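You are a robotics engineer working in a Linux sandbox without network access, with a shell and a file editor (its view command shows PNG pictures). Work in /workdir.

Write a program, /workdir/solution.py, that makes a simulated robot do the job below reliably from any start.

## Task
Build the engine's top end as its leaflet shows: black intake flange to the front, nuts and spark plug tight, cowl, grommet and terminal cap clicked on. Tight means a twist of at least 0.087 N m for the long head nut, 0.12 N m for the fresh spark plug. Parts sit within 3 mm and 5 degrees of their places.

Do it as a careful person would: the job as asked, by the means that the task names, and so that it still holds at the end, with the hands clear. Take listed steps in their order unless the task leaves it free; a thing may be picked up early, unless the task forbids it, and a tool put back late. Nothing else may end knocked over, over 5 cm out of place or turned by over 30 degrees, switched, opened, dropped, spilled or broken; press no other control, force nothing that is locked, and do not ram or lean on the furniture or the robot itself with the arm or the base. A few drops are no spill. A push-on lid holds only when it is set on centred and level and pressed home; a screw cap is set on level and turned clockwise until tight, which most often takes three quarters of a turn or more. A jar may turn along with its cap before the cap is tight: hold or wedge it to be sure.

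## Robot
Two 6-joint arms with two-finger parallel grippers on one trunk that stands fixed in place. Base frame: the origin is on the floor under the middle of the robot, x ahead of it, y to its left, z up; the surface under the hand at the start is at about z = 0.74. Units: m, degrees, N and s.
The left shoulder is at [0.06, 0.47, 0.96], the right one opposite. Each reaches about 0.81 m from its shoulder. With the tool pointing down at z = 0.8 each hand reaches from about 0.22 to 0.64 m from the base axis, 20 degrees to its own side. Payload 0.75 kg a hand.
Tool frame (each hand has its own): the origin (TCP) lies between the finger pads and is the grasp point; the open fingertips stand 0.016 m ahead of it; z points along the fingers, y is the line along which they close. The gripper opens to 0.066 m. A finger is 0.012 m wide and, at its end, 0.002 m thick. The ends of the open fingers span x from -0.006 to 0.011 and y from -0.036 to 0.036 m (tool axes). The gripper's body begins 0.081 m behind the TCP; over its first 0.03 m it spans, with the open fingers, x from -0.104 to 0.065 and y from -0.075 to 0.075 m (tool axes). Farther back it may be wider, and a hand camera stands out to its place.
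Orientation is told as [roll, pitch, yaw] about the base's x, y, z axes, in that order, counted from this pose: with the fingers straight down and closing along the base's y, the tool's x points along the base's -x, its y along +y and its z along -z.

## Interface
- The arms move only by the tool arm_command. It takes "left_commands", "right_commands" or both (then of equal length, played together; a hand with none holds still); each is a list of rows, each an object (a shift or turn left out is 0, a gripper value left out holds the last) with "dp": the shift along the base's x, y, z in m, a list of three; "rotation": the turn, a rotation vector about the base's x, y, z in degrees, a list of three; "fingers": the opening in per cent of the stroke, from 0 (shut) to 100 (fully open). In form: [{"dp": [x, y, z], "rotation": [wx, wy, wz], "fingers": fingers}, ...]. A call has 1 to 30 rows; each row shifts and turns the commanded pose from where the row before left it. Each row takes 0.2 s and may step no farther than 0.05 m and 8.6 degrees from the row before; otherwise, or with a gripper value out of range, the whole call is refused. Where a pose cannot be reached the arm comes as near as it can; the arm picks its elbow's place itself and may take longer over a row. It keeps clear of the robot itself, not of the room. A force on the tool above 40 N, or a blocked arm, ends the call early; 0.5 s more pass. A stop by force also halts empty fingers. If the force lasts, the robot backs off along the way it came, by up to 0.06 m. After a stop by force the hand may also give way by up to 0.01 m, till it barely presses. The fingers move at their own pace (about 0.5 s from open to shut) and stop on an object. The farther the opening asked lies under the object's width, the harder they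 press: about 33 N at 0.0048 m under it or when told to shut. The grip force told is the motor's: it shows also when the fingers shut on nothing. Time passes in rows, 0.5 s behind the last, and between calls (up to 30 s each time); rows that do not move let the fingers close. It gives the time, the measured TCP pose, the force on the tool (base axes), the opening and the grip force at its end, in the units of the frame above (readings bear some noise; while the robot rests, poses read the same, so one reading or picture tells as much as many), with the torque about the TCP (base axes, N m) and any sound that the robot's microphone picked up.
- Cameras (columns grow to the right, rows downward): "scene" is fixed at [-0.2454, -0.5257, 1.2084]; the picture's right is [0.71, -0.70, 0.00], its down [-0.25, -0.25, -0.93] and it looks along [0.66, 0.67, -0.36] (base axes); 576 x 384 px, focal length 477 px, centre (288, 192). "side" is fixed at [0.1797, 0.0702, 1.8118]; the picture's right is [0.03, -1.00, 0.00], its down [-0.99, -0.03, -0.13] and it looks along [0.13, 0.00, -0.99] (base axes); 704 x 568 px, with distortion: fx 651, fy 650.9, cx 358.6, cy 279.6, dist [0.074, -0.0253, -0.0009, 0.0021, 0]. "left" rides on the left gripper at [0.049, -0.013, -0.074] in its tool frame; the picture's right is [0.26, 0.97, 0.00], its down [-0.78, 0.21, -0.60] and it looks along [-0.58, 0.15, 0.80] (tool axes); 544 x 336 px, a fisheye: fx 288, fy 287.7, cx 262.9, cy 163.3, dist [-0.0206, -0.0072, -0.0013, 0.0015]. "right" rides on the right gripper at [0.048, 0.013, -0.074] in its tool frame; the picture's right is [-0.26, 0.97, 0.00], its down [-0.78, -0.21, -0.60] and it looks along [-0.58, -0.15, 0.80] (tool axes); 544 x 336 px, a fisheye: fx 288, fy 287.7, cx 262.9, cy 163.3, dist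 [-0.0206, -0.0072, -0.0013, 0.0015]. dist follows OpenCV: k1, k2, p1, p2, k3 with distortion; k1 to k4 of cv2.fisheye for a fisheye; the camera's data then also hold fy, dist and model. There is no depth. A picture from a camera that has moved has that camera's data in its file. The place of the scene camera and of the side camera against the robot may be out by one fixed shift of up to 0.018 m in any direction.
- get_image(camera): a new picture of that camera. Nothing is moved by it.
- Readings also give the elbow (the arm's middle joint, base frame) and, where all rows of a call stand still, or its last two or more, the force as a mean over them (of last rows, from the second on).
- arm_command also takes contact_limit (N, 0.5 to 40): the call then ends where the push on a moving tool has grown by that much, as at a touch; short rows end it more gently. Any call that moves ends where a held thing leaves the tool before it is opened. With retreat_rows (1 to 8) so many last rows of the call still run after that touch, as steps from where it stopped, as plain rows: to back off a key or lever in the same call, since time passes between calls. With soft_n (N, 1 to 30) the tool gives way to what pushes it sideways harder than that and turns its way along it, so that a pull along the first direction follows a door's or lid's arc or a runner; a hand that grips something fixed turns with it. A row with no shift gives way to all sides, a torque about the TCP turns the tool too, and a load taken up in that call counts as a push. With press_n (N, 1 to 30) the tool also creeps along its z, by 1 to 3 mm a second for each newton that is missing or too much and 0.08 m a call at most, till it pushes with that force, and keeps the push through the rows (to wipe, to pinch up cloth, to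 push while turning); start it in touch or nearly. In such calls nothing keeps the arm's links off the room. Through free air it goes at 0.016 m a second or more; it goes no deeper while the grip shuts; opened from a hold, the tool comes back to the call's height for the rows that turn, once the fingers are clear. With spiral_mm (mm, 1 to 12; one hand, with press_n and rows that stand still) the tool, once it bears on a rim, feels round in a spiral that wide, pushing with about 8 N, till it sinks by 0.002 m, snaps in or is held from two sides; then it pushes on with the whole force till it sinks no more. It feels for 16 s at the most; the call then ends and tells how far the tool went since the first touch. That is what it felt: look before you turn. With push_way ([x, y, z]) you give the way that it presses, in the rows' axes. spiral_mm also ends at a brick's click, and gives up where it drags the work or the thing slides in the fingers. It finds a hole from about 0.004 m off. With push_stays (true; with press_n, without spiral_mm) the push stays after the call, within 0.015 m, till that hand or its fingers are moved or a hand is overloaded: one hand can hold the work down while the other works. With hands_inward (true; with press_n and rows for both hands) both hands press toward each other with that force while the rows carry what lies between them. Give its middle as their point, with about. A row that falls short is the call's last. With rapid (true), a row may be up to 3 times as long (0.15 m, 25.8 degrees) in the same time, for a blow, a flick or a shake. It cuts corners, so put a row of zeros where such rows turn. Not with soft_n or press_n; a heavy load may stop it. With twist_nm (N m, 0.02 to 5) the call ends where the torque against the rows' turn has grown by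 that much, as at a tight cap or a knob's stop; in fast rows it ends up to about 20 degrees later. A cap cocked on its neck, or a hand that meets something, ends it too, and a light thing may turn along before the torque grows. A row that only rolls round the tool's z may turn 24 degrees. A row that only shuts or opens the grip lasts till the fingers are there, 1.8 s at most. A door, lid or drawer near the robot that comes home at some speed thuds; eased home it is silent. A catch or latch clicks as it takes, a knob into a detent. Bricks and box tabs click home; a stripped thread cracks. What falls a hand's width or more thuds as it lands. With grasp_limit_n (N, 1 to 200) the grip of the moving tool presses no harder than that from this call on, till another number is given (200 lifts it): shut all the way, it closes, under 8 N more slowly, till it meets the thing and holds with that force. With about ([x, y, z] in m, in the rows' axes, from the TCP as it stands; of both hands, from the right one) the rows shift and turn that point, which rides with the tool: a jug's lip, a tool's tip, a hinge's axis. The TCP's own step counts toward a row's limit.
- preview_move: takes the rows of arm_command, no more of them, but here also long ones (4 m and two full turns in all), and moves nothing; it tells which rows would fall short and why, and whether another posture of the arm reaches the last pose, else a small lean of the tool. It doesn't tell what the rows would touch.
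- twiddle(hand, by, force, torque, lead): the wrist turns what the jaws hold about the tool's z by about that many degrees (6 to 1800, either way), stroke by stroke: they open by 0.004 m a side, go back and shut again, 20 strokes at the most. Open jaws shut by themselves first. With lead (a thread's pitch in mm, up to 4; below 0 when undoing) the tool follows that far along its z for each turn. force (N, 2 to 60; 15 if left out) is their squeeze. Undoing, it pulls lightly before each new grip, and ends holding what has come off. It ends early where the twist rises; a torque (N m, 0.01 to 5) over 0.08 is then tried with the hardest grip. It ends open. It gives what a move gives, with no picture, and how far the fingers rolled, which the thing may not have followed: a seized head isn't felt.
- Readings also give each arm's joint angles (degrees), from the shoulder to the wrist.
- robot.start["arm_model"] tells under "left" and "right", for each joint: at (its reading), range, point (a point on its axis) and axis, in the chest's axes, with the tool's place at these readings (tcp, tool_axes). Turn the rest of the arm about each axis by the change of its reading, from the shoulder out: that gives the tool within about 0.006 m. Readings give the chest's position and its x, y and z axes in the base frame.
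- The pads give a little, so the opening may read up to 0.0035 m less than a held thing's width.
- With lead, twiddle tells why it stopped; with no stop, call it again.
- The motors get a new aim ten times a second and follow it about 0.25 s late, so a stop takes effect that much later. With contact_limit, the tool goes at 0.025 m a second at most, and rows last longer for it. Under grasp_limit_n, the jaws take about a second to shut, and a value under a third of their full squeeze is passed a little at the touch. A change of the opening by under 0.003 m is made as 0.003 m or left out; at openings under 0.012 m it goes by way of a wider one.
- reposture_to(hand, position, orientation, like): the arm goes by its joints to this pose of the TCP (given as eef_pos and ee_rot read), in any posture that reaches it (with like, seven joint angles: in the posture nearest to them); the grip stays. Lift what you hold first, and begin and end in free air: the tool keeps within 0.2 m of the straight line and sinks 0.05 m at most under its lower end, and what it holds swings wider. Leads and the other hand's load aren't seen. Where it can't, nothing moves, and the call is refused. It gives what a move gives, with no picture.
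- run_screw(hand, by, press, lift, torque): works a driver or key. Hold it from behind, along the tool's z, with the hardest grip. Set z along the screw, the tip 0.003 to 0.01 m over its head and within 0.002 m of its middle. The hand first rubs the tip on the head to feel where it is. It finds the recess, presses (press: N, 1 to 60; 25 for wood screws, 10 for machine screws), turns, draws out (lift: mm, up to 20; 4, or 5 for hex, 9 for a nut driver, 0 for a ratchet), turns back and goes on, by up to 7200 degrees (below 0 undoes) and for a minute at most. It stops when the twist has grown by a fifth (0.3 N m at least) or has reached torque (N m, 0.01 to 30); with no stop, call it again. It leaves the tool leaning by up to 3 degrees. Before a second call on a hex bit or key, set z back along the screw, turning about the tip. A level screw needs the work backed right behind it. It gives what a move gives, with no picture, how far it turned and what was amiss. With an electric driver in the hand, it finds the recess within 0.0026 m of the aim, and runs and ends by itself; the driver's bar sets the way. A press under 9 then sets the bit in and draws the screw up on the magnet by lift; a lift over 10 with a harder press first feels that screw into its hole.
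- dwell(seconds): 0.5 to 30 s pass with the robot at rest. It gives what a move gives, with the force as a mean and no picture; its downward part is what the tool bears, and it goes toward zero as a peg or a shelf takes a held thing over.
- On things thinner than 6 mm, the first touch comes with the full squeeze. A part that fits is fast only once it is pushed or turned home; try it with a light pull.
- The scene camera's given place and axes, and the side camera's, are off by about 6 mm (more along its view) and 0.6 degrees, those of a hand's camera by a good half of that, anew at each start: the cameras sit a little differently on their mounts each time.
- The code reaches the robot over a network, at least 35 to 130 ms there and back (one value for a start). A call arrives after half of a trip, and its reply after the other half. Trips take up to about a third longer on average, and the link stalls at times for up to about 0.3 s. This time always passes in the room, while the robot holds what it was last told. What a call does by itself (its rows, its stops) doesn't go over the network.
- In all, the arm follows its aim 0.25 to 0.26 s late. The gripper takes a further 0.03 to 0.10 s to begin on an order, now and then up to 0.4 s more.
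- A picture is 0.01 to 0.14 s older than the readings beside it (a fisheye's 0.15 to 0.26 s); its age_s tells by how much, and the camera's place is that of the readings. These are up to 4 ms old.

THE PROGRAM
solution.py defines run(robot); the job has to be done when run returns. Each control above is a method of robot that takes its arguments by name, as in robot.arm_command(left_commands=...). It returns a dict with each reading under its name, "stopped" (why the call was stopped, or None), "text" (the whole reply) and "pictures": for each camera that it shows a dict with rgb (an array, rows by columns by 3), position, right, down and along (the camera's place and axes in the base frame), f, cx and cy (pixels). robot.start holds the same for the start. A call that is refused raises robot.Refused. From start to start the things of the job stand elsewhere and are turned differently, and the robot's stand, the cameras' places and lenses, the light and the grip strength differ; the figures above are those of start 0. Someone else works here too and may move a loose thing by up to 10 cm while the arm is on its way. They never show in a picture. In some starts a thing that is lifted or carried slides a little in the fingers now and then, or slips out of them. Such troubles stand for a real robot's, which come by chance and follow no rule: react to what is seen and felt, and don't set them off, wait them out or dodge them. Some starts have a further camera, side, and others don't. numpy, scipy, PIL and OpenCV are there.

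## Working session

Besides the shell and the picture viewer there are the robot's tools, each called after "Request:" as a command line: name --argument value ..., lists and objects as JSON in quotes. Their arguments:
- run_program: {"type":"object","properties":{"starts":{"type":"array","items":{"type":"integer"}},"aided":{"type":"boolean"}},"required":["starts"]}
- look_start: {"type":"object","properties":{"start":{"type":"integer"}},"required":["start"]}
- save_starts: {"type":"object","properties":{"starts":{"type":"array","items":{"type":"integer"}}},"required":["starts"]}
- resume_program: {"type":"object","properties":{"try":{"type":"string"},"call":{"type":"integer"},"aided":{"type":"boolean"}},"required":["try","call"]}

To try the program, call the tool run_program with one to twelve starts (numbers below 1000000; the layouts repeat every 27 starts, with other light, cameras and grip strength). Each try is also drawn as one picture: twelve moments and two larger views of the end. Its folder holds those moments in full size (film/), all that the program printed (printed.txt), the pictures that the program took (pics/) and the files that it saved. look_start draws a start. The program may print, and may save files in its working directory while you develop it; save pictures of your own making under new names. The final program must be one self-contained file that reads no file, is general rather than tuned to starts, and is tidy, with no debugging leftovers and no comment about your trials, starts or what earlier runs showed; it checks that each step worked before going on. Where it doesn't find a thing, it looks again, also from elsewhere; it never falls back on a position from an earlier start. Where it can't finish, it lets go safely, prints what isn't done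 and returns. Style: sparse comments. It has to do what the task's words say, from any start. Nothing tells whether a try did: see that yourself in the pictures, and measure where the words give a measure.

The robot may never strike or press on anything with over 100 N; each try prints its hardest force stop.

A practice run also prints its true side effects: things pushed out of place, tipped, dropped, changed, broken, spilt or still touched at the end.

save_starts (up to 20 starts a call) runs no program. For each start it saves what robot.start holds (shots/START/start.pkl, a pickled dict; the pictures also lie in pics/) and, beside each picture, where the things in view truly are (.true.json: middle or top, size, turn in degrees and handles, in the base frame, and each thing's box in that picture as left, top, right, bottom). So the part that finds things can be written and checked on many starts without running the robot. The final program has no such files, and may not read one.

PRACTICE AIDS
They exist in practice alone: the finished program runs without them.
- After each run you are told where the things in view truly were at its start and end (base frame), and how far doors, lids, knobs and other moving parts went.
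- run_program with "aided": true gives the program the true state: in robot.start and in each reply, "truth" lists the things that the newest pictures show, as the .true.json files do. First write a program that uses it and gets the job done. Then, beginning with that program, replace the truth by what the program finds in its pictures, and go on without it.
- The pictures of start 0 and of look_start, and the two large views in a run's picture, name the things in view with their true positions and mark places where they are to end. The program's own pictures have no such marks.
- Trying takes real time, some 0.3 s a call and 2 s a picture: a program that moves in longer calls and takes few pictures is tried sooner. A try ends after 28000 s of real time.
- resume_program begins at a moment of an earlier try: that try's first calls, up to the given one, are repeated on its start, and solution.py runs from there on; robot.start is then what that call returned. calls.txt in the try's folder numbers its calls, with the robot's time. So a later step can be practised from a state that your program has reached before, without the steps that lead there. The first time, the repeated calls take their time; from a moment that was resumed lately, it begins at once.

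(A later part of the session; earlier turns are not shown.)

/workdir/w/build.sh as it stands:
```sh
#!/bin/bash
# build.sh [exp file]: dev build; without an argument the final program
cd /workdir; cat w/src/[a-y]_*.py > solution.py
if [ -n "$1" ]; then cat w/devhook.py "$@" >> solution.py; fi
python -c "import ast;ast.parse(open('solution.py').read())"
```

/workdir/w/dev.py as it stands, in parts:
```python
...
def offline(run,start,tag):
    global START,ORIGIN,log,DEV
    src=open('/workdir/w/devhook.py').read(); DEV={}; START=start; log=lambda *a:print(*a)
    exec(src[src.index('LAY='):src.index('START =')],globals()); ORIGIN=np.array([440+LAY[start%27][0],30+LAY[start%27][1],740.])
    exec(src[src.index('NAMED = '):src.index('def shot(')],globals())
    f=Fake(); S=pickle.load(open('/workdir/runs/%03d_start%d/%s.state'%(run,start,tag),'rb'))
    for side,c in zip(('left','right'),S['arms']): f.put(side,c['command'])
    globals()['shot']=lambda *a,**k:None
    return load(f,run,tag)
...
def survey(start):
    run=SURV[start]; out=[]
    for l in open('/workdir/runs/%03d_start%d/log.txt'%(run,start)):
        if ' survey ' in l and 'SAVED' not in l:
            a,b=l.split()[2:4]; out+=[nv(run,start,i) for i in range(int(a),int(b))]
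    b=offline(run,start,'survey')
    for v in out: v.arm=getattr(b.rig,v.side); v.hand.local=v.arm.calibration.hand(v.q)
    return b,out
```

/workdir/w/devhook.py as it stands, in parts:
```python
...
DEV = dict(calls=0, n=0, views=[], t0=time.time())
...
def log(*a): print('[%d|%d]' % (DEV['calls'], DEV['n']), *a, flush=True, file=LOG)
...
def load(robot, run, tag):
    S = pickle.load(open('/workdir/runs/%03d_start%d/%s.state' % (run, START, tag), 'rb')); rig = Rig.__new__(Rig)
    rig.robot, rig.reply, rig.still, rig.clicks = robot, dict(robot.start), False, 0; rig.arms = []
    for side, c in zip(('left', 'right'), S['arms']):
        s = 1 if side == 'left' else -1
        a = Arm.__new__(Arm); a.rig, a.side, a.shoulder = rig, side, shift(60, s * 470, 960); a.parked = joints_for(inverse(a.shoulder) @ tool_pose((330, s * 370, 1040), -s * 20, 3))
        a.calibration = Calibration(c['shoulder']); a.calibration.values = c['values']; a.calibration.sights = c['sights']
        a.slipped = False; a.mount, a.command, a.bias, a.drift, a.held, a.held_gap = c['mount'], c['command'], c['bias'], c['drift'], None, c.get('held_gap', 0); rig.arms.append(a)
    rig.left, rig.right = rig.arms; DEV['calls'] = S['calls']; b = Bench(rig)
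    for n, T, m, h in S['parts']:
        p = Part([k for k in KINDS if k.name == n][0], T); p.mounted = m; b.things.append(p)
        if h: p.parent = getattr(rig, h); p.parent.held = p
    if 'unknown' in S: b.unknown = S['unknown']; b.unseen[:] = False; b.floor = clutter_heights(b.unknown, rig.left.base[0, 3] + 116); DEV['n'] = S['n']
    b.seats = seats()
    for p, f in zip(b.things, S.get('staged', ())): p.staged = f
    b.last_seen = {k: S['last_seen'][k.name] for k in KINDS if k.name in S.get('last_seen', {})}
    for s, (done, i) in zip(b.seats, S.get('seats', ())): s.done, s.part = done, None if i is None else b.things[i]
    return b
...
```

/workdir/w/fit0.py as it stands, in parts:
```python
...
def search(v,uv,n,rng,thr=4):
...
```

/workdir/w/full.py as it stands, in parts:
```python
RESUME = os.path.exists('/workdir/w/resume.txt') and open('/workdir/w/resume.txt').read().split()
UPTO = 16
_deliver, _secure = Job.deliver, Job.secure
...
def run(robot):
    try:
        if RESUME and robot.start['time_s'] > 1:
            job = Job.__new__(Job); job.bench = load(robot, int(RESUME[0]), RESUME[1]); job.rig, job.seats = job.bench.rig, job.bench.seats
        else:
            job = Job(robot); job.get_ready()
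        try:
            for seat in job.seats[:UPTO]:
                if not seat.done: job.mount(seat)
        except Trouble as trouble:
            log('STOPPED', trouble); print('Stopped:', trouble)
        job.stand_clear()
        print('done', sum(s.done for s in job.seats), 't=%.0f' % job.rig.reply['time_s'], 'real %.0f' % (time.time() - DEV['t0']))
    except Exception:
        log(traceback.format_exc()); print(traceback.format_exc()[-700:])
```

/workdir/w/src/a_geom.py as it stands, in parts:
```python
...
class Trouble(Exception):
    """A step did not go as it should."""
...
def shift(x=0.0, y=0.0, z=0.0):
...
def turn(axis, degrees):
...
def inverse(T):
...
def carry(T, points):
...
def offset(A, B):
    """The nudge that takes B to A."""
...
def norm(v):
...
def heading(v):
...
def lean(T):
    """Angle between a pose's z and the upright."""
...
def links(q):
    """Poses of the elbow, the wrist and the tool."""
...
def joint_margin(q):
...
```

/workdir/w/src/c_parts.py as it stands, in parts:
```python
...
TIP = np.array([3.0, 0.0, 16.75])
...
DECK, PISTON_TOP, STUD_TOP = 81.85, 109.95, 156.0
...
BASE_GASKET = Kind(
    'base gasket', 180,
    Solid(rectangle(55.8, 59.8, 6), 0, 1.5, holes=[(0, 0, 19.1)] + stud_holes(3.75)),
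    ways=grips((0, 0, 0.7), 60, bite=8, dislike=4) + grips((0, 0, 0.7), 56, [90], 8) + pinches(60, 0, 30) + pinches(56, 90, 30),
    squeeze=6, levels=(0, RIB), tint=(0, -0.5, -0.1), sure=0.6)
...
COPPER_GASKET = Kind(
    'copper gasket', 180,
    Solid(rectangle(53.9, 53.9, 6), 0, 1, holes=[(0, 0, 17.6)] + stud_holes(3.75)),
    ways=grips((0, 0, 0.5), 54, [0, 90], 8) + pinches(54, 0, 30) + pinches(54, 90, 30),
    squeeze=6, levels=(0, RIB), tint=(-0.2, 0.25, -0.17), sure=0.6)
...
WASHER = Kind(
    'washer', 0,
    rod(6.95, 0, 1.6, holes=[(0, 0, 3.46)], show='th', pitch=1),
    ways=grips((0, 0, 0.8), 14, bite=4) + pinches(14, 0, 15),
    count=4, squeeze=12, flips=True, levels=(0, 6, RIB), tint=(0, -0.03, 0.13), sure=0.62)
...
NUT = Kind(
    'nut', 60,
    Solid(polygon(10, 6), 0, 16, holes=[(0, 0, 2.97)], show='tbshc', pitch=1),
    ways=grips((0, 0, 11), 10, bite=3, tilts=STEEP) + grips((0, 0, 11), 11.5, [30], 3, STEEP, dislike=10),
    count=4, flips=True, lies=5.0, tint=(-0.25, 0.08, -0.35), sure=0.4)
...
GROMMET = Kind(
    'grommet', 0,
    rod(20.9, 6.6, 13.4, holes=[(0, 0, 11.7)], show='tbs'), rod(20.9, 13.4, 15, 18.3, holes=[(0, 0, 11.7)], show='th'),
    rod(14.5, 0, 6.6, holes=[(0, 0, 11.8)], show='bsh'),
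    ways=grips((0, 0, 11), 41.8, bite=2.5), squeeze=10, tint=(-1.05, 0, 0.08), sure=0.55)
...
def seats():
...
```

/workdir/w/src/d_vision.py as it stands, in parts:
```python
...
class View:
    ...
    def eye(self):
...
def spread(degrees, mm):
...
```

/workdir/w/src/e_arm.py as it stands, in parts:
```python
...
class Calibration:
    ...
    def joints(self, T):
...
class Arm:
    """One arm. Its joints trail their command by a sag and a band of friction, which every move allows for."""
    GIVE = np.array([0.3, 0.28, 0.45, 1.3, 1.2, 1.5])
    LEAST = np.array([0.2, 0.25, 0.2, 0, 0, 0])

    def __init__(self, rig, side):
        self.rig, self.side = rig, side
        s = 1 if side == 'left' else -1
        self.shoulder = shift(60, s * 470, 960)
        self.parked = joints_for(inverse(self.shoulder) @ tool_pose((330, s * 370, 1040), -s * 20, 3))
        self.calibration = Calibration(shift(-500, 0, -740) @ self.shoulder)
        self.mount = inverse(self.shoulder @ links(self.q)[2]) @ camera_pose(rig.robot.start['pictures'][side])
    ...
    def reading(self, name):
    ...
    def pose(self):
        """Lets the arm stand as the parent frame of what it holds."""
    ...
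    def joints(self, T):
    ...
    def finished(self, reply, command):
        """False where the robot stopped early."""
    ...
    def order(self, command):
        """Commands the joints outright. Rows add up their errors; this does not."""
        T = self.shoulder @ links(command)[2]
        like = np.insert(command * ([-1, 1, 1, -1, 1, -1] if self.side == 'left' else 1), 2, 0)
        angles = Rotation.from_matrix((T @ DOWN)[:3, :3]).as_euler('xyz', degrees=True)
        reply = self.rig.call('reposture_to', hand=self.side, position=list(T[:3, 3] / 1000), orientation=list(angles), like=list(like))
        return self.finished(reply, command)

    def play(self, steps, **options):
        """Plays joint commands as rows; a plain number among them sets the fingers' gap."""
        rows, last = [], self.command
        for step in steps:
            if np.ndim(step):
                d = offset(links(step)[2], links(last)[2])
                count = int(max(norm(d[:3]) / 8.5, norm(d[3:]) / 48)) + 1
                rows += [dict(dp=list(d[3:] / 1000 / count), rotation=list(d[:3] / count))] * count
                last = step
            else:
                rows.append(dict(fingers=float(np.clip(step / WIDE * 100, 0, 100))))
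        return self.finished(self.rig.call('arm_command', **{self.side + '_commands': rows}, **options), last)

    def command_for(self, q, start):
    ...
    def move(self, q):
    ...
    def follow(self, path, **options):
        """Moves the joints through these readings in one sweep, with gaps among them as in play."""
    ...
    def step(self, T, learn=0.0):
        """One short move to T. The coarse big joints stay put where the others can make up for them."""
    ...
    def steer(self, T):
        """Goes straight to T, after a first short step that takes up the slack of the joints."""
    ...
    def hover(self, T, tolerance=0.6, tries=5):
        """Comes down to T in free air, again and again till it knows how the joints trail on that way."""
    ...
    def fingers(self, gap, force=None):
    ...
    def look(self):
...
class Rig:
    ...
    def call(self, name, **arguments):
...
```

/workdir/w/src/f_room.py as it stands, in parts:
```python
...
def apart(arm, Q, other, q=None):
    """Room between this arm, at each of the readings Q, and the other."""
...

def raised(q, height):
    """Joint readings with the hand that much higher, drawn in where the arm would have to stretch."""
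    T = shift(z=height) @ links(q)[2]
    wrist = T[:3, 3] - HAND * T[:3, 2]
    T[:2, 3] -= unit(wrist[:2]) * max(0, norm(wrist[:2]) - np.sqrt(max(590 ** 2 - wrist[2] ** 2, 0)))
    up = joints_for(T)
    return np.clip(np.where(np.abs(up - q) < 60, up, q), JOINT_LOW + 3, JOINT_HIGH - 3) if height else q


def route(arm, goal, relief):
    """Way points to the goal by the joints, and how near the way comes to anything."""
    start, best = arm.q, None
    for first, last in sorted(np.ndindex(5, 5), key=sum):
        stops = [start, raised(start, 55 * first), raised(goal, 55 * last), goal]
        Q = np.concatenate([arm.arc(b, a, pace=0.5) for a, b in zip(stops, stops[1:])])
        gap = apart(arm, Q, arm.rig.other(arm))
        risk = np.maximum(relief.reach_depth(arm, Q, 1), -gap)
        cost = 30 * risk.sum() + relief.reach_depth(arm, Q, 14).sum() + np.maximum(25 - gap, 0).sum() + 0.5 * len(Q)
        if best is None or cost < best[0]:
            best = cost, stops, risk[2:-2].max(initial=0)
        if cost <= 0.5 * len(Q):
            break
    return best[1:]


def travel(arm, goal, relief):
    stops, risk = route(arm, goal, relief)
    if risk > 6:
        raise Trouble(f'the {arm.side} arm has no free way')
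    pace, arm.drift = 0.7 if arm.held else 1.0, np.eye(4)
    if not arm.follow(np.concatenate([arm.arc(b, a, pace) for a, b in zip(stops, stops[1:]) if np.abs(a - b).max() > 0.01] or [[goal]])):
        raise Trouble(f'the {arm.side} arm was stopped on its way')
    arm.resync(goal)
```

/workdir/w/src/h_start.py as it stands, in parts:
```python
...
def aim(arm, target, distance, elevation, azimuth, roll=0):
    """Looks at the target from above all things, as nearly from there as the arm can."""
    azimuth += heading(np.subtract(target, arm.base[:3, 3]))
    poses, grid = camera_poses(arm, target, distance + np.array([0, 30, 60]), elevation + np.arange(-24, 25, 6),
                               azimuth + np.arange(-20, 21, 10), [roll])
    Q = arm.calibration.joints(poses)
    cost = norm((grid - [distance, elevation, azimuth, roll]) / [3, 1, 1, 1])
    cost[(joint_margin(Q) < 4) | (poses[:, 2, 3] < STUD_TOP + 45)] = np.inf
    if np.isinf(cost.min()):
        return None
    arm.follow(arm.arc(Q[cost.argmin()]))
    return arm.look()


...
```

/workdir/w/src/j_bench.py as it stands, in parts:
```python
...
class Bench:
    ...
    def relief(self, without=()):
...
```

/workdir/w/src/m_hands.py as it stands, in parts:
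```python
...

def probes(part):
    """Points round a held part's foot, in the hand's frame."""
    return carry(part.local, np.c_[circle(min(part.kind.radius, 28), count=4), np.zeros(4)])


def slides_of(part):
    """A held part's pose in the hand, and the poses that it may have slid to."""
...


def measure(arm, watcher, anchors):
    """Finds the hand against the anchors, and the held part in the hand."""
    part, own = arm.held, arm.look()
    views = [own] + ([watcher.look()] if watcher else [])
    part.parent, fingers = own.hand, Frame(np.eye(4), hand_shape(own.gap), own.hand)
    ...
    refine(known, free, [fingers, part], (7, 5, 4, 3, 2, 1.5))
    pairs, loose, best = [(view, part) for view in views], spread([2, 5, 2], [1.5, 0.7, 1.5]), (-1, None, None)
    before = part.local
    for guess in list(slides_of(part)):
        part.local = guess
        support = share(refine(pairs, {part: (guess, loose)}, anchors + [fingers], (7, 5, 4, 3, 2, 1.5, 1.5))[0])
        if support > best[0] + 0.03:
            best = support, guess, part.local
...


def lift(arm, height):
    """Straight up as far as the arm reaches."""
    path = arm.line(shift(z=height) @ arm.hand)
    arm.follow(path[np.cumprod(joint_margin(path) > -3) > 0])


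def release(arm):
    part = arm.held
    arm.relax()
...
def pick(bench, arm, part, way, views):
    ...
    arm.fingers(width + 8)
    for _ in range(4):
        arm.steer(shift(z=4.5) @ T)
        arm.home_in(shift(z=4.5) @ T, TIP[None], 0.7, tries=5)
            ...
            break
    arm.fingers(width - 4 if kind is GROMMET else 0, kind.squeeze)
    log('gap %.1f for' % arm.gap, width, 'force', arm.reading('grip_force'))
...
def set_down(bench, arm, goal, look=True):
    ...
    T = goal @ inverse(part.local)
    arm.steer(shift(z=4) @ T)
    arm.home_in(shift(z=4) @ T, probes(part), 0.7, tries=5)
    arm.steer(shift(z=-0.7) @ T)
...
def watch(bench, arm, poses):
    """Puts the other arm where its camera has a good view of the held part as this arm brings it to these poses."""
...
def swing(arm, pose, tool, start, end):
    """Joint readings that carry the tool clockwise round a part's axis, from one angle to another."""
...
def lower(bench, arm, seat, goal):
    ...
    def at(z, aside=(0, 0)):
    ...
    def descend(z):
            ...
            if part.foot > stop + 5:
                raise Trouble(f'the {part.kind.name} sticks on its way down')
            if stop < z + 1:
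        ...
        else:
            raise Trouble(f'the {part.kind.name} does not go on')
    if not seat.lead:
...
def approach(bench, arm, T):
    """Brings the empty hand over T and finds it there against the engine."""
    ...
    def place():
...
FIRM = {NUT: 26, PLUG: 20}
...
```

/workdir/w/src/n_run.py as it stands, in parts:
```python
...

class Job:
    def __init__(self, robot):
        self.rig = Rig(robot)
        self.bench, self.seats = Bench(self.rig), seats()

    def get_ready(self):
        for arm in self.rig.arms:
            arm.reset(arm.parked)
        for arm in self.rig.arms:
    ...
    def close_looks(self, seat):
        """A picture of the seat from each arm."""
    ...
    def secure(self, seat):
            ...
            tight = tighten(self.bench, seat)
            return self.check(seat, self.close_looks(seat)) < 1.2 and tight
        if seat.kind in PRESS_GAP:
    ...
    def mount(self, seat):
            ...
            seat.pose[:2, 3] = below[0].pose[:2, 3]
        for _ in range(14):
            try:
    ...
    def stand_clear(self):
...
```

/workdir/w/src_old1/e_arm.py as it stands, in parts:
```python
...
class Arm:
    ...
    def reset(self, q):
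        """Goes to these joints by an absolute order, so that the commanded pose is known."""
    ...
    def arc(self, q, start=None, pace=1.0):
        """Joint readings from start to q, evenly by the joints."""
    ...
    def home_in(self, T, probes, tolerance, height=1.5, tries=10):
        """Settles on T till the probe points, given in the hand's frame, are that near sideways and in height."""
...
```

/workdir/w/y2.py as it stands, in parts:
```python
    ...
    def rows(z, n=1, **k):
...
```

```bash
cd /workdir/w; python - <<'E'
import re
def sub(f,a,b,n=1):
    s=open(f).read(); assert s.count(a)>=1,(f,a); assert n!=1 or s.count(a)==1,(f,a,s.count(a)); open(f,'w').write(s.replace(a,b))
f='src/e_arm.py'
sub(f,'[0.2, 0.25, 0.2, 0, 0, 0]','[0.2, 0.15, 0.15, 0, 0, 0]')
sub(f,'''        reply = self.rig.call('reposture_to', hand=self.side, position=list(T[:3, 3] / 1000), orientation=list(angles), like=list(like))
        return self.finished(reply, command)
''','''        try:
            reply = self.rig.call('reposture_to', hand=self.side, position=list(T[:3, 3] / 1000), orientation=list(angles), like=list(like))
        except Trouble as trouble:
            log('REFUSED', trouble, command.round())
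            return self.play([command])
        return self.finished(reply, command)
''')
sub(f,'''        return self.finished(self.rig.call('arm_command', **{self.side + '_commands': rows}, **options), last)
''','''        return all(self.finished(self.rig.call('arm_command', **{self.side + '_commands': rows[i:i + 30]}, **options), last)
                   for i in range(0, len(rows), 30))
''')
f='src/f_room.py'
sub(f,'''def raised(q, height):''','''def arc(start, goal, pace=1.0):
    """Joint readings from start to goal, evenly by the joints and a row apart."""
    poses = links(np.linspace(start, goal, 9))[2]
    d = offset(poses[1:], poses[:-1])
    count = max(norm(d[:, :3]).sum() / 6.5, norm(d[:, 3:]).sum() / 28, np.abs(goal - start).max() / 8) / pace
    return np.linspace(start, goal, int(count + 0.999) + 1)[1:]


def sweep(arm, path):
    """A long move through free air."""
    arm.bias, arm.drift = np.zeros(6), np.eye(4)
    if not arm.follow(path):
        raise Trouble(f'the {arm.side} arm was stopped on its way')
    arm.move(path[-1])


def raised(q, height):''')
sub(f,'Q = np.concatenate([arm.arc(b, a, pace=0.5) for a, b in zip(stops, stops[1:])])','Q = np.concatenate([[start]] + [arc(a, b, 0.5) for a, b in zip(stops, stops[1:])])')
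sub(f,'risk[2:-2].max(initial=0)','risk[3:-2].max(initial=0)')
s=open(f).read(); i=s.index('    pace, arm.drift = 0.7')
open(f,'w').write(s[:i]+'''    sweep(arm, [q for a, b in zip(stops, stops[1:]) for q in arc(a, b, 0.7 if arm.held else 1.0)] or [goal])
''')
sub('src/h_start.py','arm.follow(arm.arc(Q[cost.argmin()]))','sweep(arm, arc(arm.q, Q[cost.argmin()]))')
sub('src/n_run.py','arm.reset(arm.parked)','arm.move(arm.parked)')
sub('devhook.py',"c['command'], c['bias'], c['drift']","c['command'], np.zeros(6), c['drift']")
E
cat > ed.py <<'E'
def sub(f,a,b,n=1):
    f=f if '/' in f or f.endswith('.py') else __import__('glob').glob('/workdir/w/src/%s_*.py'%f)[0]
    s=open(f).read(); assert s.count(a)>=1,(f,a); assert n!=1 or s.count(a)==1,(f,a,s.count(a)); open(f,'w').write(s.replace(a,b))
def between(f,a,b,new):
    f=f if '/' in f or f.endswith('.py') else __import__('glob').glob('/workdir/w/src/%s_*.py'%f)[0]
    s=open(f).read(); assert s.count(a)==1,(f,a,s.count(a)); i=s.index(a); j=s.index(b,i+1) if b else len(s); open(f,'w').write(s[:i]+new+s[j:])
E
```

```text
(no output)
```

```bash
cd /workdir/w; python - <<'E'
from ed import *
between('m','def probes(part):','def slides_of','''def between_pads(part, gap):
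    """Whether a part that sat like this in the hand would touch the pads."""
    x, y, z = (carry(part.local, part.shape.edges[:, :3]) - TIP).T
    return ((np.abs(y) > gap / 2 - 1.5) & (z < 0.5) & (x > 0.36 * z - 5.5) & (x < 5.5 - 0.2 * z)).any()


''')
sub('m','if support > best[0] + 0.03:','if support > best[0] + 0.03 and between_pads(part, own.gap):')
sub('m','''spread([2, 5, 2], [1.5, 0.7, 1.5]), (-1, None, None)
    before = part.local
''','''spread([2, 5, 2], [1.5, 0.7, 1.5]), (-1, before, before)
''')
sub('m','''    part, own = arm.held, arm.look()
''','''    part, before, own = arm.held, arm.held.local, arm.look()
''')
between('m','def lift(arm, height):','def release','''def lift(arm, height):
    """Straight up as far as the arm reaches."""
    poses = np.array([shift(z=z) @ arm.hand for z in np.linspace(0, height, 9)])
    arm.steer(poses[max(np.cumprod(joint_margin(arm.joints(poses)) > -3).sum() - 1, 0)])


''')
between('m','''    for _ in range(4):
        arm.steer(shift(z=4.5) @ T)''','''    arm.fingers(width - 4 if''','''    arm.steer(shift(z=11) @ T)
    for _ in range(4):
        arm.hover(shift(z=5) @ T, 0.8, tries=4)
        arm.step(shift(z=-pinch) @ T)
        miss = arm.miss(T)
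        log('at grasp', miss.round(1), 'pinch', pinch, 'F', arm.reading('force').round())
        if norm(miss[:2]) < 1.3 and -2 - pinch < miss[2] < 1.2 - pinch / 2:
            break
''')
between('m','''    arm.steer(shift(z=4) @ T)
    arm.home_in(shift(z=4) @ T, probes(part)''','''    log('set down\'''','''    arm.hover(shift(z=5) @ T, 0.8, tries=4)
    arm.step(shift(z=-1) @ T)
''')
between('m','''    def descend(z):''','''def best_tool''','''    def descend(z):
        for stop in np.linspace(part.foot, z, int((part.foot - z + 28) / 30) + 1)[1:]:
            arm.steer(at(stop) @ inverse(part.local))
            measure(arm, watcher, stack)
            if part.foot > stop + 5:
                raise Trouble(f'the {part.kind.name} sticks on its way down')

    watcher = watch(bench, arm, [at(seat.gates[0][0] + 8), at(seat.clear + 16), goal] + [goal @ turn('z', -60)] * bool(seat.lead))
    travel(arm, arm.calibration.joints(at(seat.clear + 16) @ inverse(part.local)), bench.relief())
    measure(arm, watcher, stack)
    for top, bottom in seat.gates:
        descend(top + 9)
        for k in range(8):
            aside = 0.35 * np.sqrt(k) * np.array([np.cos(2.4 * k), np.sin(2.4 * k)])
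            (arm.hover if top == seat.gates[0][0] else arm.step)(at(top + 3.5, aside) @ inverse(part.local))
            log('hover', offset(part.pose, at(top)).round(1))
            arm.step(at(bottom, aside) @ inverse(part.local))
            if seat.lead:
                arm.follow(swing(arm, at(bottom + 1), inverse(part.local), 0, 60))
            measure(arm, watcher, stack)
            if has_entered(part, seat, top):
                break
            lift(arm, top + 6 - part.foot)
        else:
            raise Trouble(f'the {part.kind.name} does not go on')
    if not seat.lead:
        descend(end)
    return watcher


''')
sub('m','def lower(bench, arm, seat, goal):','''def has_entered(part, seat, top):
    depth, aside = top - part.foot, norm((part.pose - seat.pose)[:2, 3])
    room = top - seat.z - seat.drop
    if room < 4:
        return depth > room - 2.3 and aside < 1.8 and lean(part.pose) < 7
    return depth > 2 and aside < 2.5 and lean(part.pose) < (25 if part.kind is WASHER else 7)


def lower(bench, arm, seat, goal):''')
between('m','''    middle = place() @ turn('z', -30) @ tool''','''def press_home''','''    begin = (heading(yaw[:, 0]) - heading(part.pose[:, 0])) % 60
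    approach(bench, arm, place() @ turn('z', -begin) @ tool)
    arm.fingers(opening)
    arm.steer(place() @ turn('z', -begin) @ tool)
    arm.follow([0] + swing(arm, place(), tool, begin, 60) + [opening] + swing(arm, place(), tool, 60, 0), grasp_limit_n=12)
    narrowest, stalls, gaps = flats - 0.3, 0, [0]
    for stroke in range(int(6 * seat.drop / seat.lead) + 30):
        if norm(arm.miss(place() @ tool)) > 1.2:
            arm.step(place() @ tool)
        pause = 53 if stroke % 2 else 23
        arm.follow([0] + swing(arm, place(), tool, 0, pause), grasp_limit_n=FIRM[kind] if stalls else 12)
        gaps.append(arm.gap)
        arm.follow(swing(arm, place(), tool, pause, 60) + [opening] + swing(arm, place(), tool, 60, 0))
        stalls = stalls + 1 if max(gaps[-2:]) > narrowest + 0.055 * flats else 0
        narrowest, z = min(narrowest, gaps[-1]), max(z - seat.lead / 6, seat.z)
        if stalls == 5 or gaps[-1] < flats - 3:
            break
    log('strokes', len(gaps), ' '.join('%.1f' % g for g in gaps))
    lift(arm, kind.height + 10)
    part.local = place()
    return stalls == 5


''')
between('m','''    arm.steer(shift(z=4) @ T)
    arm.home_in(shift(z=4) @ T, corner''','''    for _ in range(16):''','''    arm.steer(shift(z=11) @ T)
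    arm.hover(shift(z=5) @ T)
    arm.step(shift(z=-1) @ T)
''')
sub('c','''    head, plate, plug_top = DECK + 50.5, DECK + 64.5, 198.0''','''    head, plate, studs, plug_top = DECK + 50.5, DECK + 64.5, STUD_TOP + 1, 198.0''')
s=open('src/c_parts.py').read(); s=s.replace('[(STUD_TOP, ','[(studs, '); open('src/c_parts.py','w').write(s)
sub('n','''        return miss[2]
''','''        if miss[2] < 2.2 and lean(part.pose) < 4:
            part.local = shift(*miss[:2]) @ seat.pose @ turn('z', heading(part.pose[:, 0]))
        return miss[2]
''')
sub('n','self.close_looks(seat)) < 1.2 and tight','self.close_looks(seat)) < 2.2 and tight')
E
sed -n '/^def lower/,/^def best_tool/p' src/m_hands.py | head -12; grep -n "hover\|steer" src/m_hands.py
```

```text
def lower(bench, arm, seat, goal):
    """Brings the held part over its seat and threads it down to where it can be let go. Gives the arm that watched."""
    part, stack, end = arm.held, bench.stack(), seat.z + seat.drop

    def at(z, aside=(0, 0)):
        return shift(*aside, z - goal[2, 3]) @ goal

    def descend(z):
        for stop in np.linspace(part.foot, z, int((part.foot - z + 28) / 30) + 1)[1:]:
            arm.steer(at(stop) @ inverse(part.local))
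            measure(arm, watcher, stack)
            if part.foot > stop + 5:
52:    arm.steer(poses[max(np.cumprod(joint_margin(arm.joints(poses)) > -3).sum() - 1, 0)])
81:    arm.steer(shift(z=11) @ T)
83:        arm.hover(shift(z=5) @ T, 0.8, tries=4)
108:    arm.hover(shift(z=5) @ T, 0.8, tries=4)
169:            arm.steer(at(stop) @ inverse(part.local))
181:            (arm.hover if top == seat.gates[0][0] else arm.step)(at(top + 3.5, aside) @ inverse(part.local))
182:            log('hover', offset(part.pose, at(top)).round(1))
237:    arm.steer(place() @ turn('z', -begin) @ tool)
267:    arm.steer(shift(z=11) @ T)
268:    arm.hover(shift(z=5) @ T)
```

```bash
cd /workdir/w; python - <<'E'
from ed import *
sub('m','int((part.foot - z + 28) / 30) + 1)[1:]','max(int((part.foot - z + 28) / 30), 0) + 1)[1:]')
sub('n','for _ in range(14):','for _ in range(self.TRIES):')
sub('n','class Job:\n','class Job:\n    TRIES = 14\n\n')
between('full.py','''        try:
            for seat in job.seats[:UPTO]:''','''        job.stand_clear()''','''        Job.TRIES = 6
        for seat in job.seats[:UPTO]:
            try:
                if not seat.done and time.time() - DEV['t0'] < LIMIT: job.mount(seat)
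            except Trouble as trouble:
                log('STOPPED', trouble)
                if seat.kind not in (WASHER, NUT, GROMMET, BASE_GASKET, COPPER_GASKET): break
''')
sub('full.py','UPTO = 16','UPTO, LIMIT = 16, 4200\n_print = print\ndef print(*a, **k):\n    if not str(a[0]).startswith("Trying"): _print(*a, **k)')
E
cat > sm.py <<'E'
import sys,glob,re
# sm.py run [starts]: one line for each start
for d in sorted(glob.glob('/workdir/runs/%03d_start*'%int(sys.argv[1])),key=lambda d:int(d.split('start')[-1])):
    s=int(d.split('start')[-1])
    if sys.argv[2:] and str(s) not in sys.argv[2:]: continue
    out=[]; cur=None; hov=0
    try: lines=open(d+'/log.txt').read().split('\n')
    except: continue
    for l in lines:
        m=re.search(r'=== deliver (\d+) (\w+)',l)
        if m:
            hov=0
            if m[1]!=cur: cur=m[1]; out.append(' '+cur)
            else: out.append('+')
        elif 'TROUBLE' in l:
            t=l.split('TROUBLE ')[1]; t=re.sub(r'the (base gasket|copper gasket|spark plug|terminal cap|washer|nut|barrel|head|cowl|grommet) ?','',t)
            out.append('<%s@%s>'%(' '.join(t.replace('the ','').replace('is ','').split()[:3]),l[1:l.index('|')]))
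        elif 'STOPPED' in l: out.append('FAIL')
        elif 'REFUSED' in l: out.append('r')
        elif ' STOP ' in l and 'force' in l: out.append('F')
        elif 'Traceback' in l: out.append('CRASH')
        elif '] hover' in l:
            hov+=1
            if hov>1+(cur=='1'): out.append('h')
    print('%d(%d):'%(s,s%27)+''.join(out))
E
rm -f resume.txt; cd ..; w/build.sh w/full.py
```

```text
(no output)
```

Request:
run_program --starts '[162,167,170,173,164,179]' --aided true

```text
start 162: the program ran to its end; ended at 3722 s after 2529 calls; force stops 0; side effects: top end plug is still touched; picture: runs/049_start162/film.png
truly, at the start (base frame, m): base gasket middle [0.305, 0.3, 0.756], turned -90.0 degrees; cylinder barrel middle [0.309, 0.404, 0.764], turned -166.0 degrees; copper head gasket middle [0.304, 0.21, 0.756], turned -88.0 degrees; cylinder head middle [0.531, 0.213, 0.754], turned 114.0 degrees; head washer middle [0.281, -0.141, 0.747], turned -85.0 degrees; head washer middle [0.285, -0.173, 0.756], turned -90.0 degrees; head washer middle [0.284, -0.205, 0.747], turned -88.0 degrees; head washer middle [0.285, -0.251, 0.751], turned -88.0 degrees; long head nut middle [0.427, -0.07, 0.748], turned -81.0 degrees; long head nut middle [0.264, -0.065, 0.748], turned -127.0 degrees; long head nut middle [0.351, -0.142, 0.748], turned -102.0 degrees; long head nut middle [0.319, -0.155, 0.748], turned -92.0 degrees; fresh spark plug middle [0.415, -0.12, 0.767], turned -90.0 degrees; red cowl middle [0.45, -0.223, 0.761], turned 48.0 degrees; cowl grommet middle [0.508, -0.106, 0.747], turned -97.0 degrees; terminal cap middle [0.56, -0.138, 0.756], turned -68.0 degrees
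truly, at the end (base frame, m): base gasket middle [0.44, 0.03, 0.823], turned 90.0 degrees; cylinder barrel middle [0.436, 0.031, 0.848], turned -90.0 degrees; copper head gasket middle [0.44, 0.029, 0.872], turned 180.0 degrees; cylinder head middle [0.44, 0.029, 0.887], turned 90.0 degrees; head washer middle [0.42, 0.01, 0.887], turned -38.0 degrees; head washer middle [0.458, 0.04, 0.887], turned -143.0 degrees; head washer middle [0.481, -0.149, 0.741], turned 174.0 degrees; head washer middle [0.432, 0.006, 0.888], turned 32.0 degrees; long head nut middle [0.46, 0.01, 0.895], turned 45.0 degrees; long head nut middle [0.42, 0.05, 0.895], turned 167.0 degrees; long head nut middle [0.42, 0.01, 0.896], turned -101.0 degrees; long head nut middle [0.46, 0.05, 0.896], turned -160.0 degrees; fresh spark plug middle [0.265, 0.106, 0.815], turned -121.0 degrees; red cowl middle [0.45, -0.223, 0.761], turned 48.0 degrees; cowl grommet middle [0.508, -0.106, 0.747], turned -97.0 degrees; terminal cap middle [0.56, -0.138, 0.756], turned -68.0 degrees
While standing clear: the left arm has no free way.
While standing clear: the left arm has no free way.
While standing clear: the left arm has no free way.
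done 8 t=3722 real 4661

start 167: the program ran to its end; ended at 3678 s after 2412 calls; force stops 0; side effects: none; picture: runs/049_start167/film.png
truly, at the start (base frame, m): base gasket middle [0.305, 0.25, 0.756], turned -90.0 degrees; cylinder barrel middle [0.423, 0.116, 0.764], turned 26.0 degrees; copper head gasket middle [0.305, 0.16, 0.756], turned -90.0 degrees; cylinder head middle [0.513, 0.237, 0.754], turned 164.0 degrees; head washer middle [0.285, -0.179, 0.756], turned -90.0 degrees; head washer middle [0.285, -0.223, 0.756], turned -90.0 degrees; head washer middle [0.285, -0.267, 0.756], turned -90.0 degrees; head washer middle [0.285, -0.311, 0.756], turned -90.0 degrees; long head nut middle [0.364, -0.19, 0.748], turned -111.0 degrees; long head nut middle [0.374, -0.107, 0.748], turned -95.0 degrees; long head nut middle [0.273, -0.135, 0.748], turned -74.0 degrees; long head nut middle [0.348, -0.253, 0.745], turned 90.0 degrees; fresh spark plug middle [0.415, -0.199, 0.749], turned 177.0 degrees; red cowl middle [0.435, -0.299, 0.761], turned -77.0 degrees; cowl grommet middle [0.548, -0.117, 0.747], turned -99.0 degrees; terminal cap middle [0.485, -0.201, 0.749], turned -111.0 degrees
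truly, at the end (base frame, m): base gasket middle [0.44, -0.02, 0.823], turned 90.0 degrees; cylinder barrel middle [0.437, -0.019, 0.848], turned -90.0 degrees; copper head gasket middle [0.439, -0.02, 0.872], turned 90.0 degrees; cylinder head middle [0.439, -0.02, 0.887], turned 90.0 degrees; head washer middle [0.42, 0.0, 0.887], turned -107.0 degrees; head washer middle [0.453, -0.008, 0.888], turned 148.0 degrees; head washer middle [0.42, -0.04, 0.887], turned 157.0 degrees; head washer middle [0.447, -0.003, 0.889], turned 140.0 degrees; long head nut middle [0.46, 0.0, 0.898], turned 56.0 degrees; long head nut middle [0.42, 0.0, 0.896], turned 1.0 degrees; long head nut middle [0.42, -0.04, 0.896], turned -116.0 degrees; long head nut middle [0.46, -0.04, 0.895], turned 20.0 degrees; fresh spark plug middle [0.415, -0.199, 0.749], turned 177.0 degrees; red cowl middle [0.435, -0.299, 0.761], turned -77.0 degrees; cowl grommet middle [0.548, -0.117, 0.747], turned -99.0 degrees; terminal cap middle [0.485, -0.201, 0.749], turned -111.0 degrees
done 9 t=3678 real 4498

start 170: the program ran to its end; ended at 1194 s after 971 calls; force stops 0; side effects: top end washer3 is still touched; picture: runs/049_start170/film.png
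truly, at the start (base frame, m): base gasket middle [0.355, 0.3, 0.756], turned -90.0 degrees; cylinder barrel middle [0.47, 0.189, 0.764], turned -116.0 degrees; copper head gasket middle [0.355, 0.21, 0.756], turned -90.0 degrees; cylinder head middle [0.665, 0.211, 0.754], turned 5.0 degrees; head washer middle [0.329, -0.142, 0.747], turned -87.0 degrees; head washer middle [0.335, -0.173, 0.756], turned -90.0 degrees; head washer middle [0.335, -0.217, 0.756], turned -90.0 degrees; head washer middle [0.339, -0.248, 0.747], turned -95.0 degrees; long head nut middle [0.416, -0.012, 0.748], turned -93.0 degrees; long head nut middle [0.385, -0.205, 0.748], turned -104.0 degrees; long head nut middle [0.371, -0.252, 0.745], turned -28.0 degrees; long head nut middle [0.379, -0.13, 0.748], turned -115.0 degrees; fresh spark plug middle [0.44, -0.102, 0.749], turned -111.0 degrees; red cowl middle [0.467, -0.232, 0.761], turned -143.0 degrees; cowl grommet middle [0.527, -0.125, 0.747], turned -109.0 degrees; terminal cap middle [0.58, -0.117, 0.756], turned -88.0 degrees
truly, at the end (base frame, m): base gasket middle [0.49, 0.029, 0.823], turned 90.0 degrees; cylinder barrel middle [0.487, 0.029, 0.848], turned -90.0 degrees; copper head gasket middle [0.491, 0.03, 0.872], turned -90.0 degrees; cylinder head middle [0.491, 0.03, 0.887], turned -90.0 degrees; head washer middle [0.33, -0.144, 0.747], turned -64.0 degrees; head washer middle [0.47, 0.01, 0.888], turned -53.0 degrees; head washer middle [0.51, 0.05, 0.888], turned -23.0 degrees; head washer middle [0.322, -0.371, 1.026], turned 122.0 degrees; long head nut middle [0.416, -0.012, 0.748], turned -93.0 degrees; long head nut middle [0.385, -0.205, 0.748], turned -104.0 degrees; long head nut middle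 [0.371, -0.252, 0.745], turned -28.0 degrees; long head nut middle [0.379, -0.13, 0.748], turned -115.0 degrees; fresh spark plug middle [0.44, -0.102, 0.749], turned -111.0 degrees; red cowl middle [0.467, -0.232, 0.761], turned -143.0 degrees; cowl grommet middle [0.527, -0.125, 0.747], turned -109.0 degrees; terminal cap middle [0.58, -0.117, 0.756], turned -88.0 degrees
solution.py:847: RuntimeWarning: divide by zero encountered in scalar divide
  for part in [2.5 / length] * bool(length > 7) + list(np.linspace(0, 1, int(length / 30) + 2)[1:]):
While standing clear: the right arm cannot reach that far.
While standing clear: the right arm cannot reach that far.
done 5 t=1194 real 1416

start 173: the program ran to its end; ended at 936 s after 811 calls; force stops 9, the hardest at 61 N; side effects: top end copper is still touched; picture: runs/049_start173/film.png
truly, at the start (base frame, m): base gasket middle [0.303, 0.402, 0.756], turned -89.0 degrees; cylinder barrel middle [0.447, 0.316, 0.764], turned -131.0 degrees; copper head gasket middle [0.305, 0.31, 0.756], turned -90.0 degrees; cylinder head middle [0.487, 0.421, 0.754], turned 111.0 degrees; head washer middle [0.285, -0.029, 0.756], turned -90.0 degrees; head washer middle [0.286, -0.06, 0.747], turned -92.0 degrees; head washer middle [0.285, -0.117, 0.756], turned -90.0 degrees; head washer middle [0.285, -0.161, 0.756], turned -90.0 degrees; long head nut middle [0.369, 0.051, 0.745], turned -179.0 degrees; long head nut middle [0.352, -0.09, 0.748], turned -120.0 degrees; long head nut middle [0.334, -0.033, 0.745], turned -161.0 degrees; long head nut middle [0.463, -0.033, 0.748], turned -105.0 degrees; fresh spark plug middle [0.415, -0.02, 0.767], turned -90.0 degrees; red cowl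 middle [0.444, -0.127, 0.761], turned -105.0 degrees; cowl grommet middle [0.542, 0.073, 0.747], turned -98.0 degrees; terminal cap middle [0.521, -0.039, 0.756], turned -60.0 degrees
truly, at the end (base frame, m): base gasket middle [0.441, 0.13, 0.823], turned -90.0 degrees; cylinder barrel middle [0.437, 0.129, 0.848], turned -90.0 degrees; copper head gasket middle [0.331, 0.374, 1.05], turned -21.0 degrees; cylinder head middle [0.487, 0.421, 0.754], turned 111.0 degrees; head washer middle [0.285, -0.029, 0.756], turned -90.0 degrees; head washer middle [0.286, -0.06, 0.747], turned -92.0 degrees; head washer middle [0.285, -0.117, 0.756], turned -90.0 degrees; head washer middle [0.285, -0.161, 0.756], turned -90.0 degrees; long head nut middle [0.369, 0.051, 0.745], turned -179.0 degrees; long head nut middle [0.352, -0.09, 0.748], turned -120.0 degrees; long head nut middle [0.334, -0.033, 0.745], turned -161.0 degrees; long head nut middle [0.463, -0.033, 0.748], turned -105.0 degrees; fresh spark plug middle [0.415, -0.02, 0.767], turned -90.0 degrees; red cowl middle [0.444, -0.127, 0.761], turned -105.0 degrees; cowl grommet middle [0.542, 0.073, 0.747], turned -98.0 degrees; terminal cap middle [0.521, -0.039, 0.756], turned -60.0 degrees
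While standing clear: the left arm was stopped on its way.
While standing clear: the left arm was stopped on its way.
done 2 t=936 real 1357

start 164: the program ran to its end; ended at 3751 s after 2436 calls; force stops 0; side effects: none; picture: runs/049_start164/film.png
truly, at the start (base frame, m): base gasket middle [0.41, 0.241, 0.755], turned -93.0 degrees; cylinder barrel middle [0.63, 0.108, 0.764], turned -116.0 degrees; copper head gasket middle [0.403, 0.161, 0.756], turned -89.0 degrees; cylinder head middle [0.549, 0.26, 0.754], turned -14.0 degrees; head washer middle [0.385, -0.179, 0.756], turned -90.0 degrees; head washer middle [0.385, -0.223, 0.756], turned -90.0 degrees; head washer middle [0.388, -0.255, 0.747], turned -95.0 degrees; head washer middle [0.385, -0.311, 0.756], turned -90.0 degrees; long head nut middle [0.476, -0.105, 0.745], turned -70.0 degrees; long head nut middle [0.558, -0.128, 0.745], turned 104.0 degrees; long head nut middle [0.441, -0.159, 0.748], turned -113.0 degrees; long head nut middle [0.531, -0.322, 0.745], turned -89.0 degrees; fresh spark plug middle [0.515, -0.17, 0.767], turned -90.0 degrees; red cowl middle [0.506, -0.248, 0.761], turned -81.0 degrees; cowl grommet middle [0.596, -0.185, 0.747], turned 154.0 degrees; terminal cap middle [0.66, -0.203, 0.749], turned 107.0 degrees
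truly, at the end (base frame, m): base gasket middle [0.541, -0.02, 0.823], turned -90.0 degrees; cylinder barrel middle [0.538, -0.02, 0.848], turned -90.0 degrees; copper head gasket middle [0.54, -0.02, 0.872], turned -1.0 degrees; cylinder head middle [0.54, -0.02, 0.887], turned -91.0 degrees; head washer middle [0.52, -0.04, 0.887], turned 157.0 degrees; head washer middle [0.56, 0.0, 0.889], turned -24.0 degrees; head washer middle [0.523, -0.012, 0.888], turned 130.0 degrees; head washer middle [0.552, -0.005, 0.887], turned -77.0 degrees; long head nut middle [0.56, -0.04, 0.895], turned 58.0 degrees; long head nut middle [0.52, -0.04, 0.896], turned -115.0 degrees; long head nut middle [0.56, 0.0, 0.898], turned -153.0 degrees; long head nut middle [0.52, 0.0, 0.895], turned 165.0 degrees; fresh spark plug middle [0.516, -0.169, 0.767], turned -90.0 degrees; red cowl middle [0.506, -0.248, 0.761], turned -81.0 degrees; cowl grommet middle [0.596, -0.185, 0.747], turned 154.0 degrees; terminal cap middle [0.66, -0.203, 0.749], turned 107.0 degrees
solution.py:847: RuntimeWarning: divide by zero encountered in scalar divide
  for part in [2.5 / length] * bool(length > 7) + list(np.linspace(0, 1, int(length / 30) + 2)[1:]):
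done 10 t=3751 real 4881

start 179: the program ran to its end; ended at 3325 s after 2162 calls; force stops 0; side effects: none; picture: runs/049_start179/film.png
truly, at the start (base frame, m): base gasket middle [0.455, 0.3, 0.756], turned -90.0 degrees; cylinder barrel middle [0.676, 0.21, 0.764], turned 133.0 degrees; copper head gasket middle [0.455, 0.21, 0.756], turned -90.0 degrees; cylinder head middle [0.563, 0.303, 0.754], turned -26.0 degrees; head washer middle [0.435, -0.129, 0.756], turned -90.0 degrees; head washer middle [0.434, -0.161, 0.747], turned -101.0 degrees; head washer middle [0.435, -0.217, 0.756], turned -90.0 degrees; head washer middle [0.435, -0.261, 0.756], turned -90.0 degrees; long head nut middle [0.585, -0.073, 0.745], turned 118.0 degrees; long head nut middle [0.397, -0.123, 0.748], turned -95.0 degrees; long head nut middle [0.476, -0.128, 0.748], turned -77.0 degrees; long head nut middle [0.514, -0.207, 0.748], turned -115.0 degrees; fresh spark plug middle [0.555, -0.149, 0.749], turned 162.0 degrees; red cowl middle [0.608, -0.246, 0.761], turned -75.0 degrees; cowl grommet middle [0.641, -0.148, 0.747], turned -88.0 degrees; terminal cap middle [0.681, -0.199, 0.749], turned 169.0 degrees
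truly, at the end (base frame, m): base gasket middle [0.59, 0.029, 0.823], turned -89.0 degrees; cylinder barrel middle [0.587, 0.03, 0.848], turned -89.0 degrees; copper head gasket middle [0.589, 0.031, 0.872], turned -90.0 degrees; cylinder head middle [0.59, 0.029, 0.887], turned -90.0 degrees; head washer middle [0.61, 0.01, 0.887], turned -8.0 degrees; head washer middle [0.434, -0.161, 0.747], turned -101.0 degrees; head washer middle [0.57, 0.011, 0.887], turned -52.0 degrees; head washer middle [0.61, 0.051, 0.887], turned -20.0 degrees; long head nut middle [0.61, 0.01, 0.896], turned -149.0 degrees; long head nut middle [0.57, 0.01, 0.896], turned 5.0 degrees; long head nut middle [0.57, 0.05, 0.895], turned 164.0 degrees; long head nut middle [0.61, 0.05, 0.896], turned -72.0 degrees; fresh spark plug middle [0.555, -0.149, 0.749], turned 162.0 degrees; red cowl middle [0.608, -0.246, 0.761], turned -75.0 degrees; cowl grommet middle [0.641, -0.148, 0.747], turned -88.0 degrees; terminal cap middle [0.681, -0.199, 0.749], turned 169.0 degrees
done 11 t=3324 real 5106
```

```bash
cd /workdir; python w/sm.py 49; grep -h REFUSED runs/049*/log.txt | cut -c1-220 | sed -E 's/^\[[0-9|]*\] //' | awk '{k=substr($0,1,70); if(c[k]++<2) print}' | head
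```

```text
162(0): 0 1 2 3h 4<not on its@517>+<fingers missed@563>+<fingers missed@599>++<right arm cannot@680>+<fingers missed@720>FAIL 5<not on its@773>+<fingers missed@804>+<fingers missed@835>+<fingers missed@859>+<right arm cannot@905>+<slipped from fingers@962>FAIL 6<slipped from fingers@988>+<slipped from fingers@1030>+<slipped from fingers@1089>+<slipped from fingers@1131>+<no longer where@1144>+<slipped from fingers@1191>FAIL 7<does not show@1258>+<does not show@1315>+<slipped from fingers@1365>+<slipped from fingers@1425><not on its@1442>+<no longer where@1469>FAIL 8h<slipped from fingers@1535> 9 10hhh 11 12hhhhhhh<does not go@2477>+r<left arm has@2526><left arm has@2526><left arm has@2526><left arm has@2526><left arm has@2526>FAIL
164(2): 0+ 1+ 2 3 4hh<not on its@659>+<right arm cannot@695>+ 5<not on its@818>+<fingers missed@847>+<slipped from fingers@890> 6<no longer where@933>+FAIL 7FAIL 8 9<no longer where@1745>+<slipped from fingers@1773>++ 10 11
167(5): 0 1<no longer where@272>++ 2 3 4<not on its@577>+hh<right arm cannot@653>+<right arm cannot@714>+<not on its@778>+<right arm cannot@816>+<right arm cannot@864>FAIL 5<fingers missed@903>+ 6<not on its@1011>+<no longer where@1040>+<no longer where@1049>+FAIL 7rFAIL 8h 9 10 11
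170(8): 0 1 2 3 4<fingers missed@499>+<fingers missed@524>+<fingers missed@556>+<fingers missed@583>+<right arm cannot@634>+ 5h<not on its@776>+<slipped from fingers@808>+<slipped from fingers@838>+<no longer where@867>+rhhh<right arm cannot@966><right arm cannot@966>FAIL<right arm cannot@966><right arm cannot@966><right arm cannot@966><right arm cannot@966><right arm cannot@966><right arm cannot@966>FAIL<right arm cannot@966><right arm cannot@966><right arm cannot@966><right arm cannot@966><right arm cannot@966><right arm cannot@966>FAIL<right arm cannot@966><right arm cannot@966><right arm cannot@966><right arm cannot@966><right arm cannot@966><right arm cannot@966>FAIL<right arm cannot@966><right arm cannot@966><right arm cannot@966><right arm cannot@966><right arm cannot@966><right arm cannot@966>FAIL<right arm cannot@966><right arm cannot@966><right arm cannot@966><right arm cannot@966><right arm cannot@966><right arm cannot@966>FAIL<right arm cannot@966><right arm cannot@966><right arm cannot@966><right arm cannot@966><right arm cannot@966><right arm cannot@966>FAIL<right arm cannot@966><right arm cannot@966><right arm cannot@966><right arm cannot@966><right arm cannot@966><right arm cannot@966>FAIL
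173(11): 0 1 2<does not show@396>+<does not show@462>+h<sticks on its@538>+<does not show@599>+hhhhhhh<does not go@720>F<left arm was@729>FAILF<left arm was@740>F<left arm was@751>F<left arm was@762>F<left arm was@770>F<left arm was@778>F<left arm was@789>FAILFF
179(17): 0 1+<left arm has@352>+ 2 3 4<fingers missed@605>+<fingers missed@639>+<fingers missed@677>+<fingers missed@702>+ 5<fingers missed@795>+<fingers missed@820>+ 6<fingers missed@908>+<fingers missed@937>+<fingers missed@965>+<fingers missed@1001>+<fingers missed@1041>+<fingers missed@1068>FAIL 7<fingers missed@1095>+<fingers missed@1137>+<fingers missed@1179>+ 8+ 9 10 11+
REFUSED the robot refused: it found no way there; nothing moved [ 83.  24.  92. -73.  59. 108.]
REFUSED the robot refused: it found no way there; nothing moved [ 53. -22. 152. -12.  63.  -3.]
REFUSED the robot refused: it found no way there; nothing moved [  53.   30.   94. -148.   13.  152.]
```

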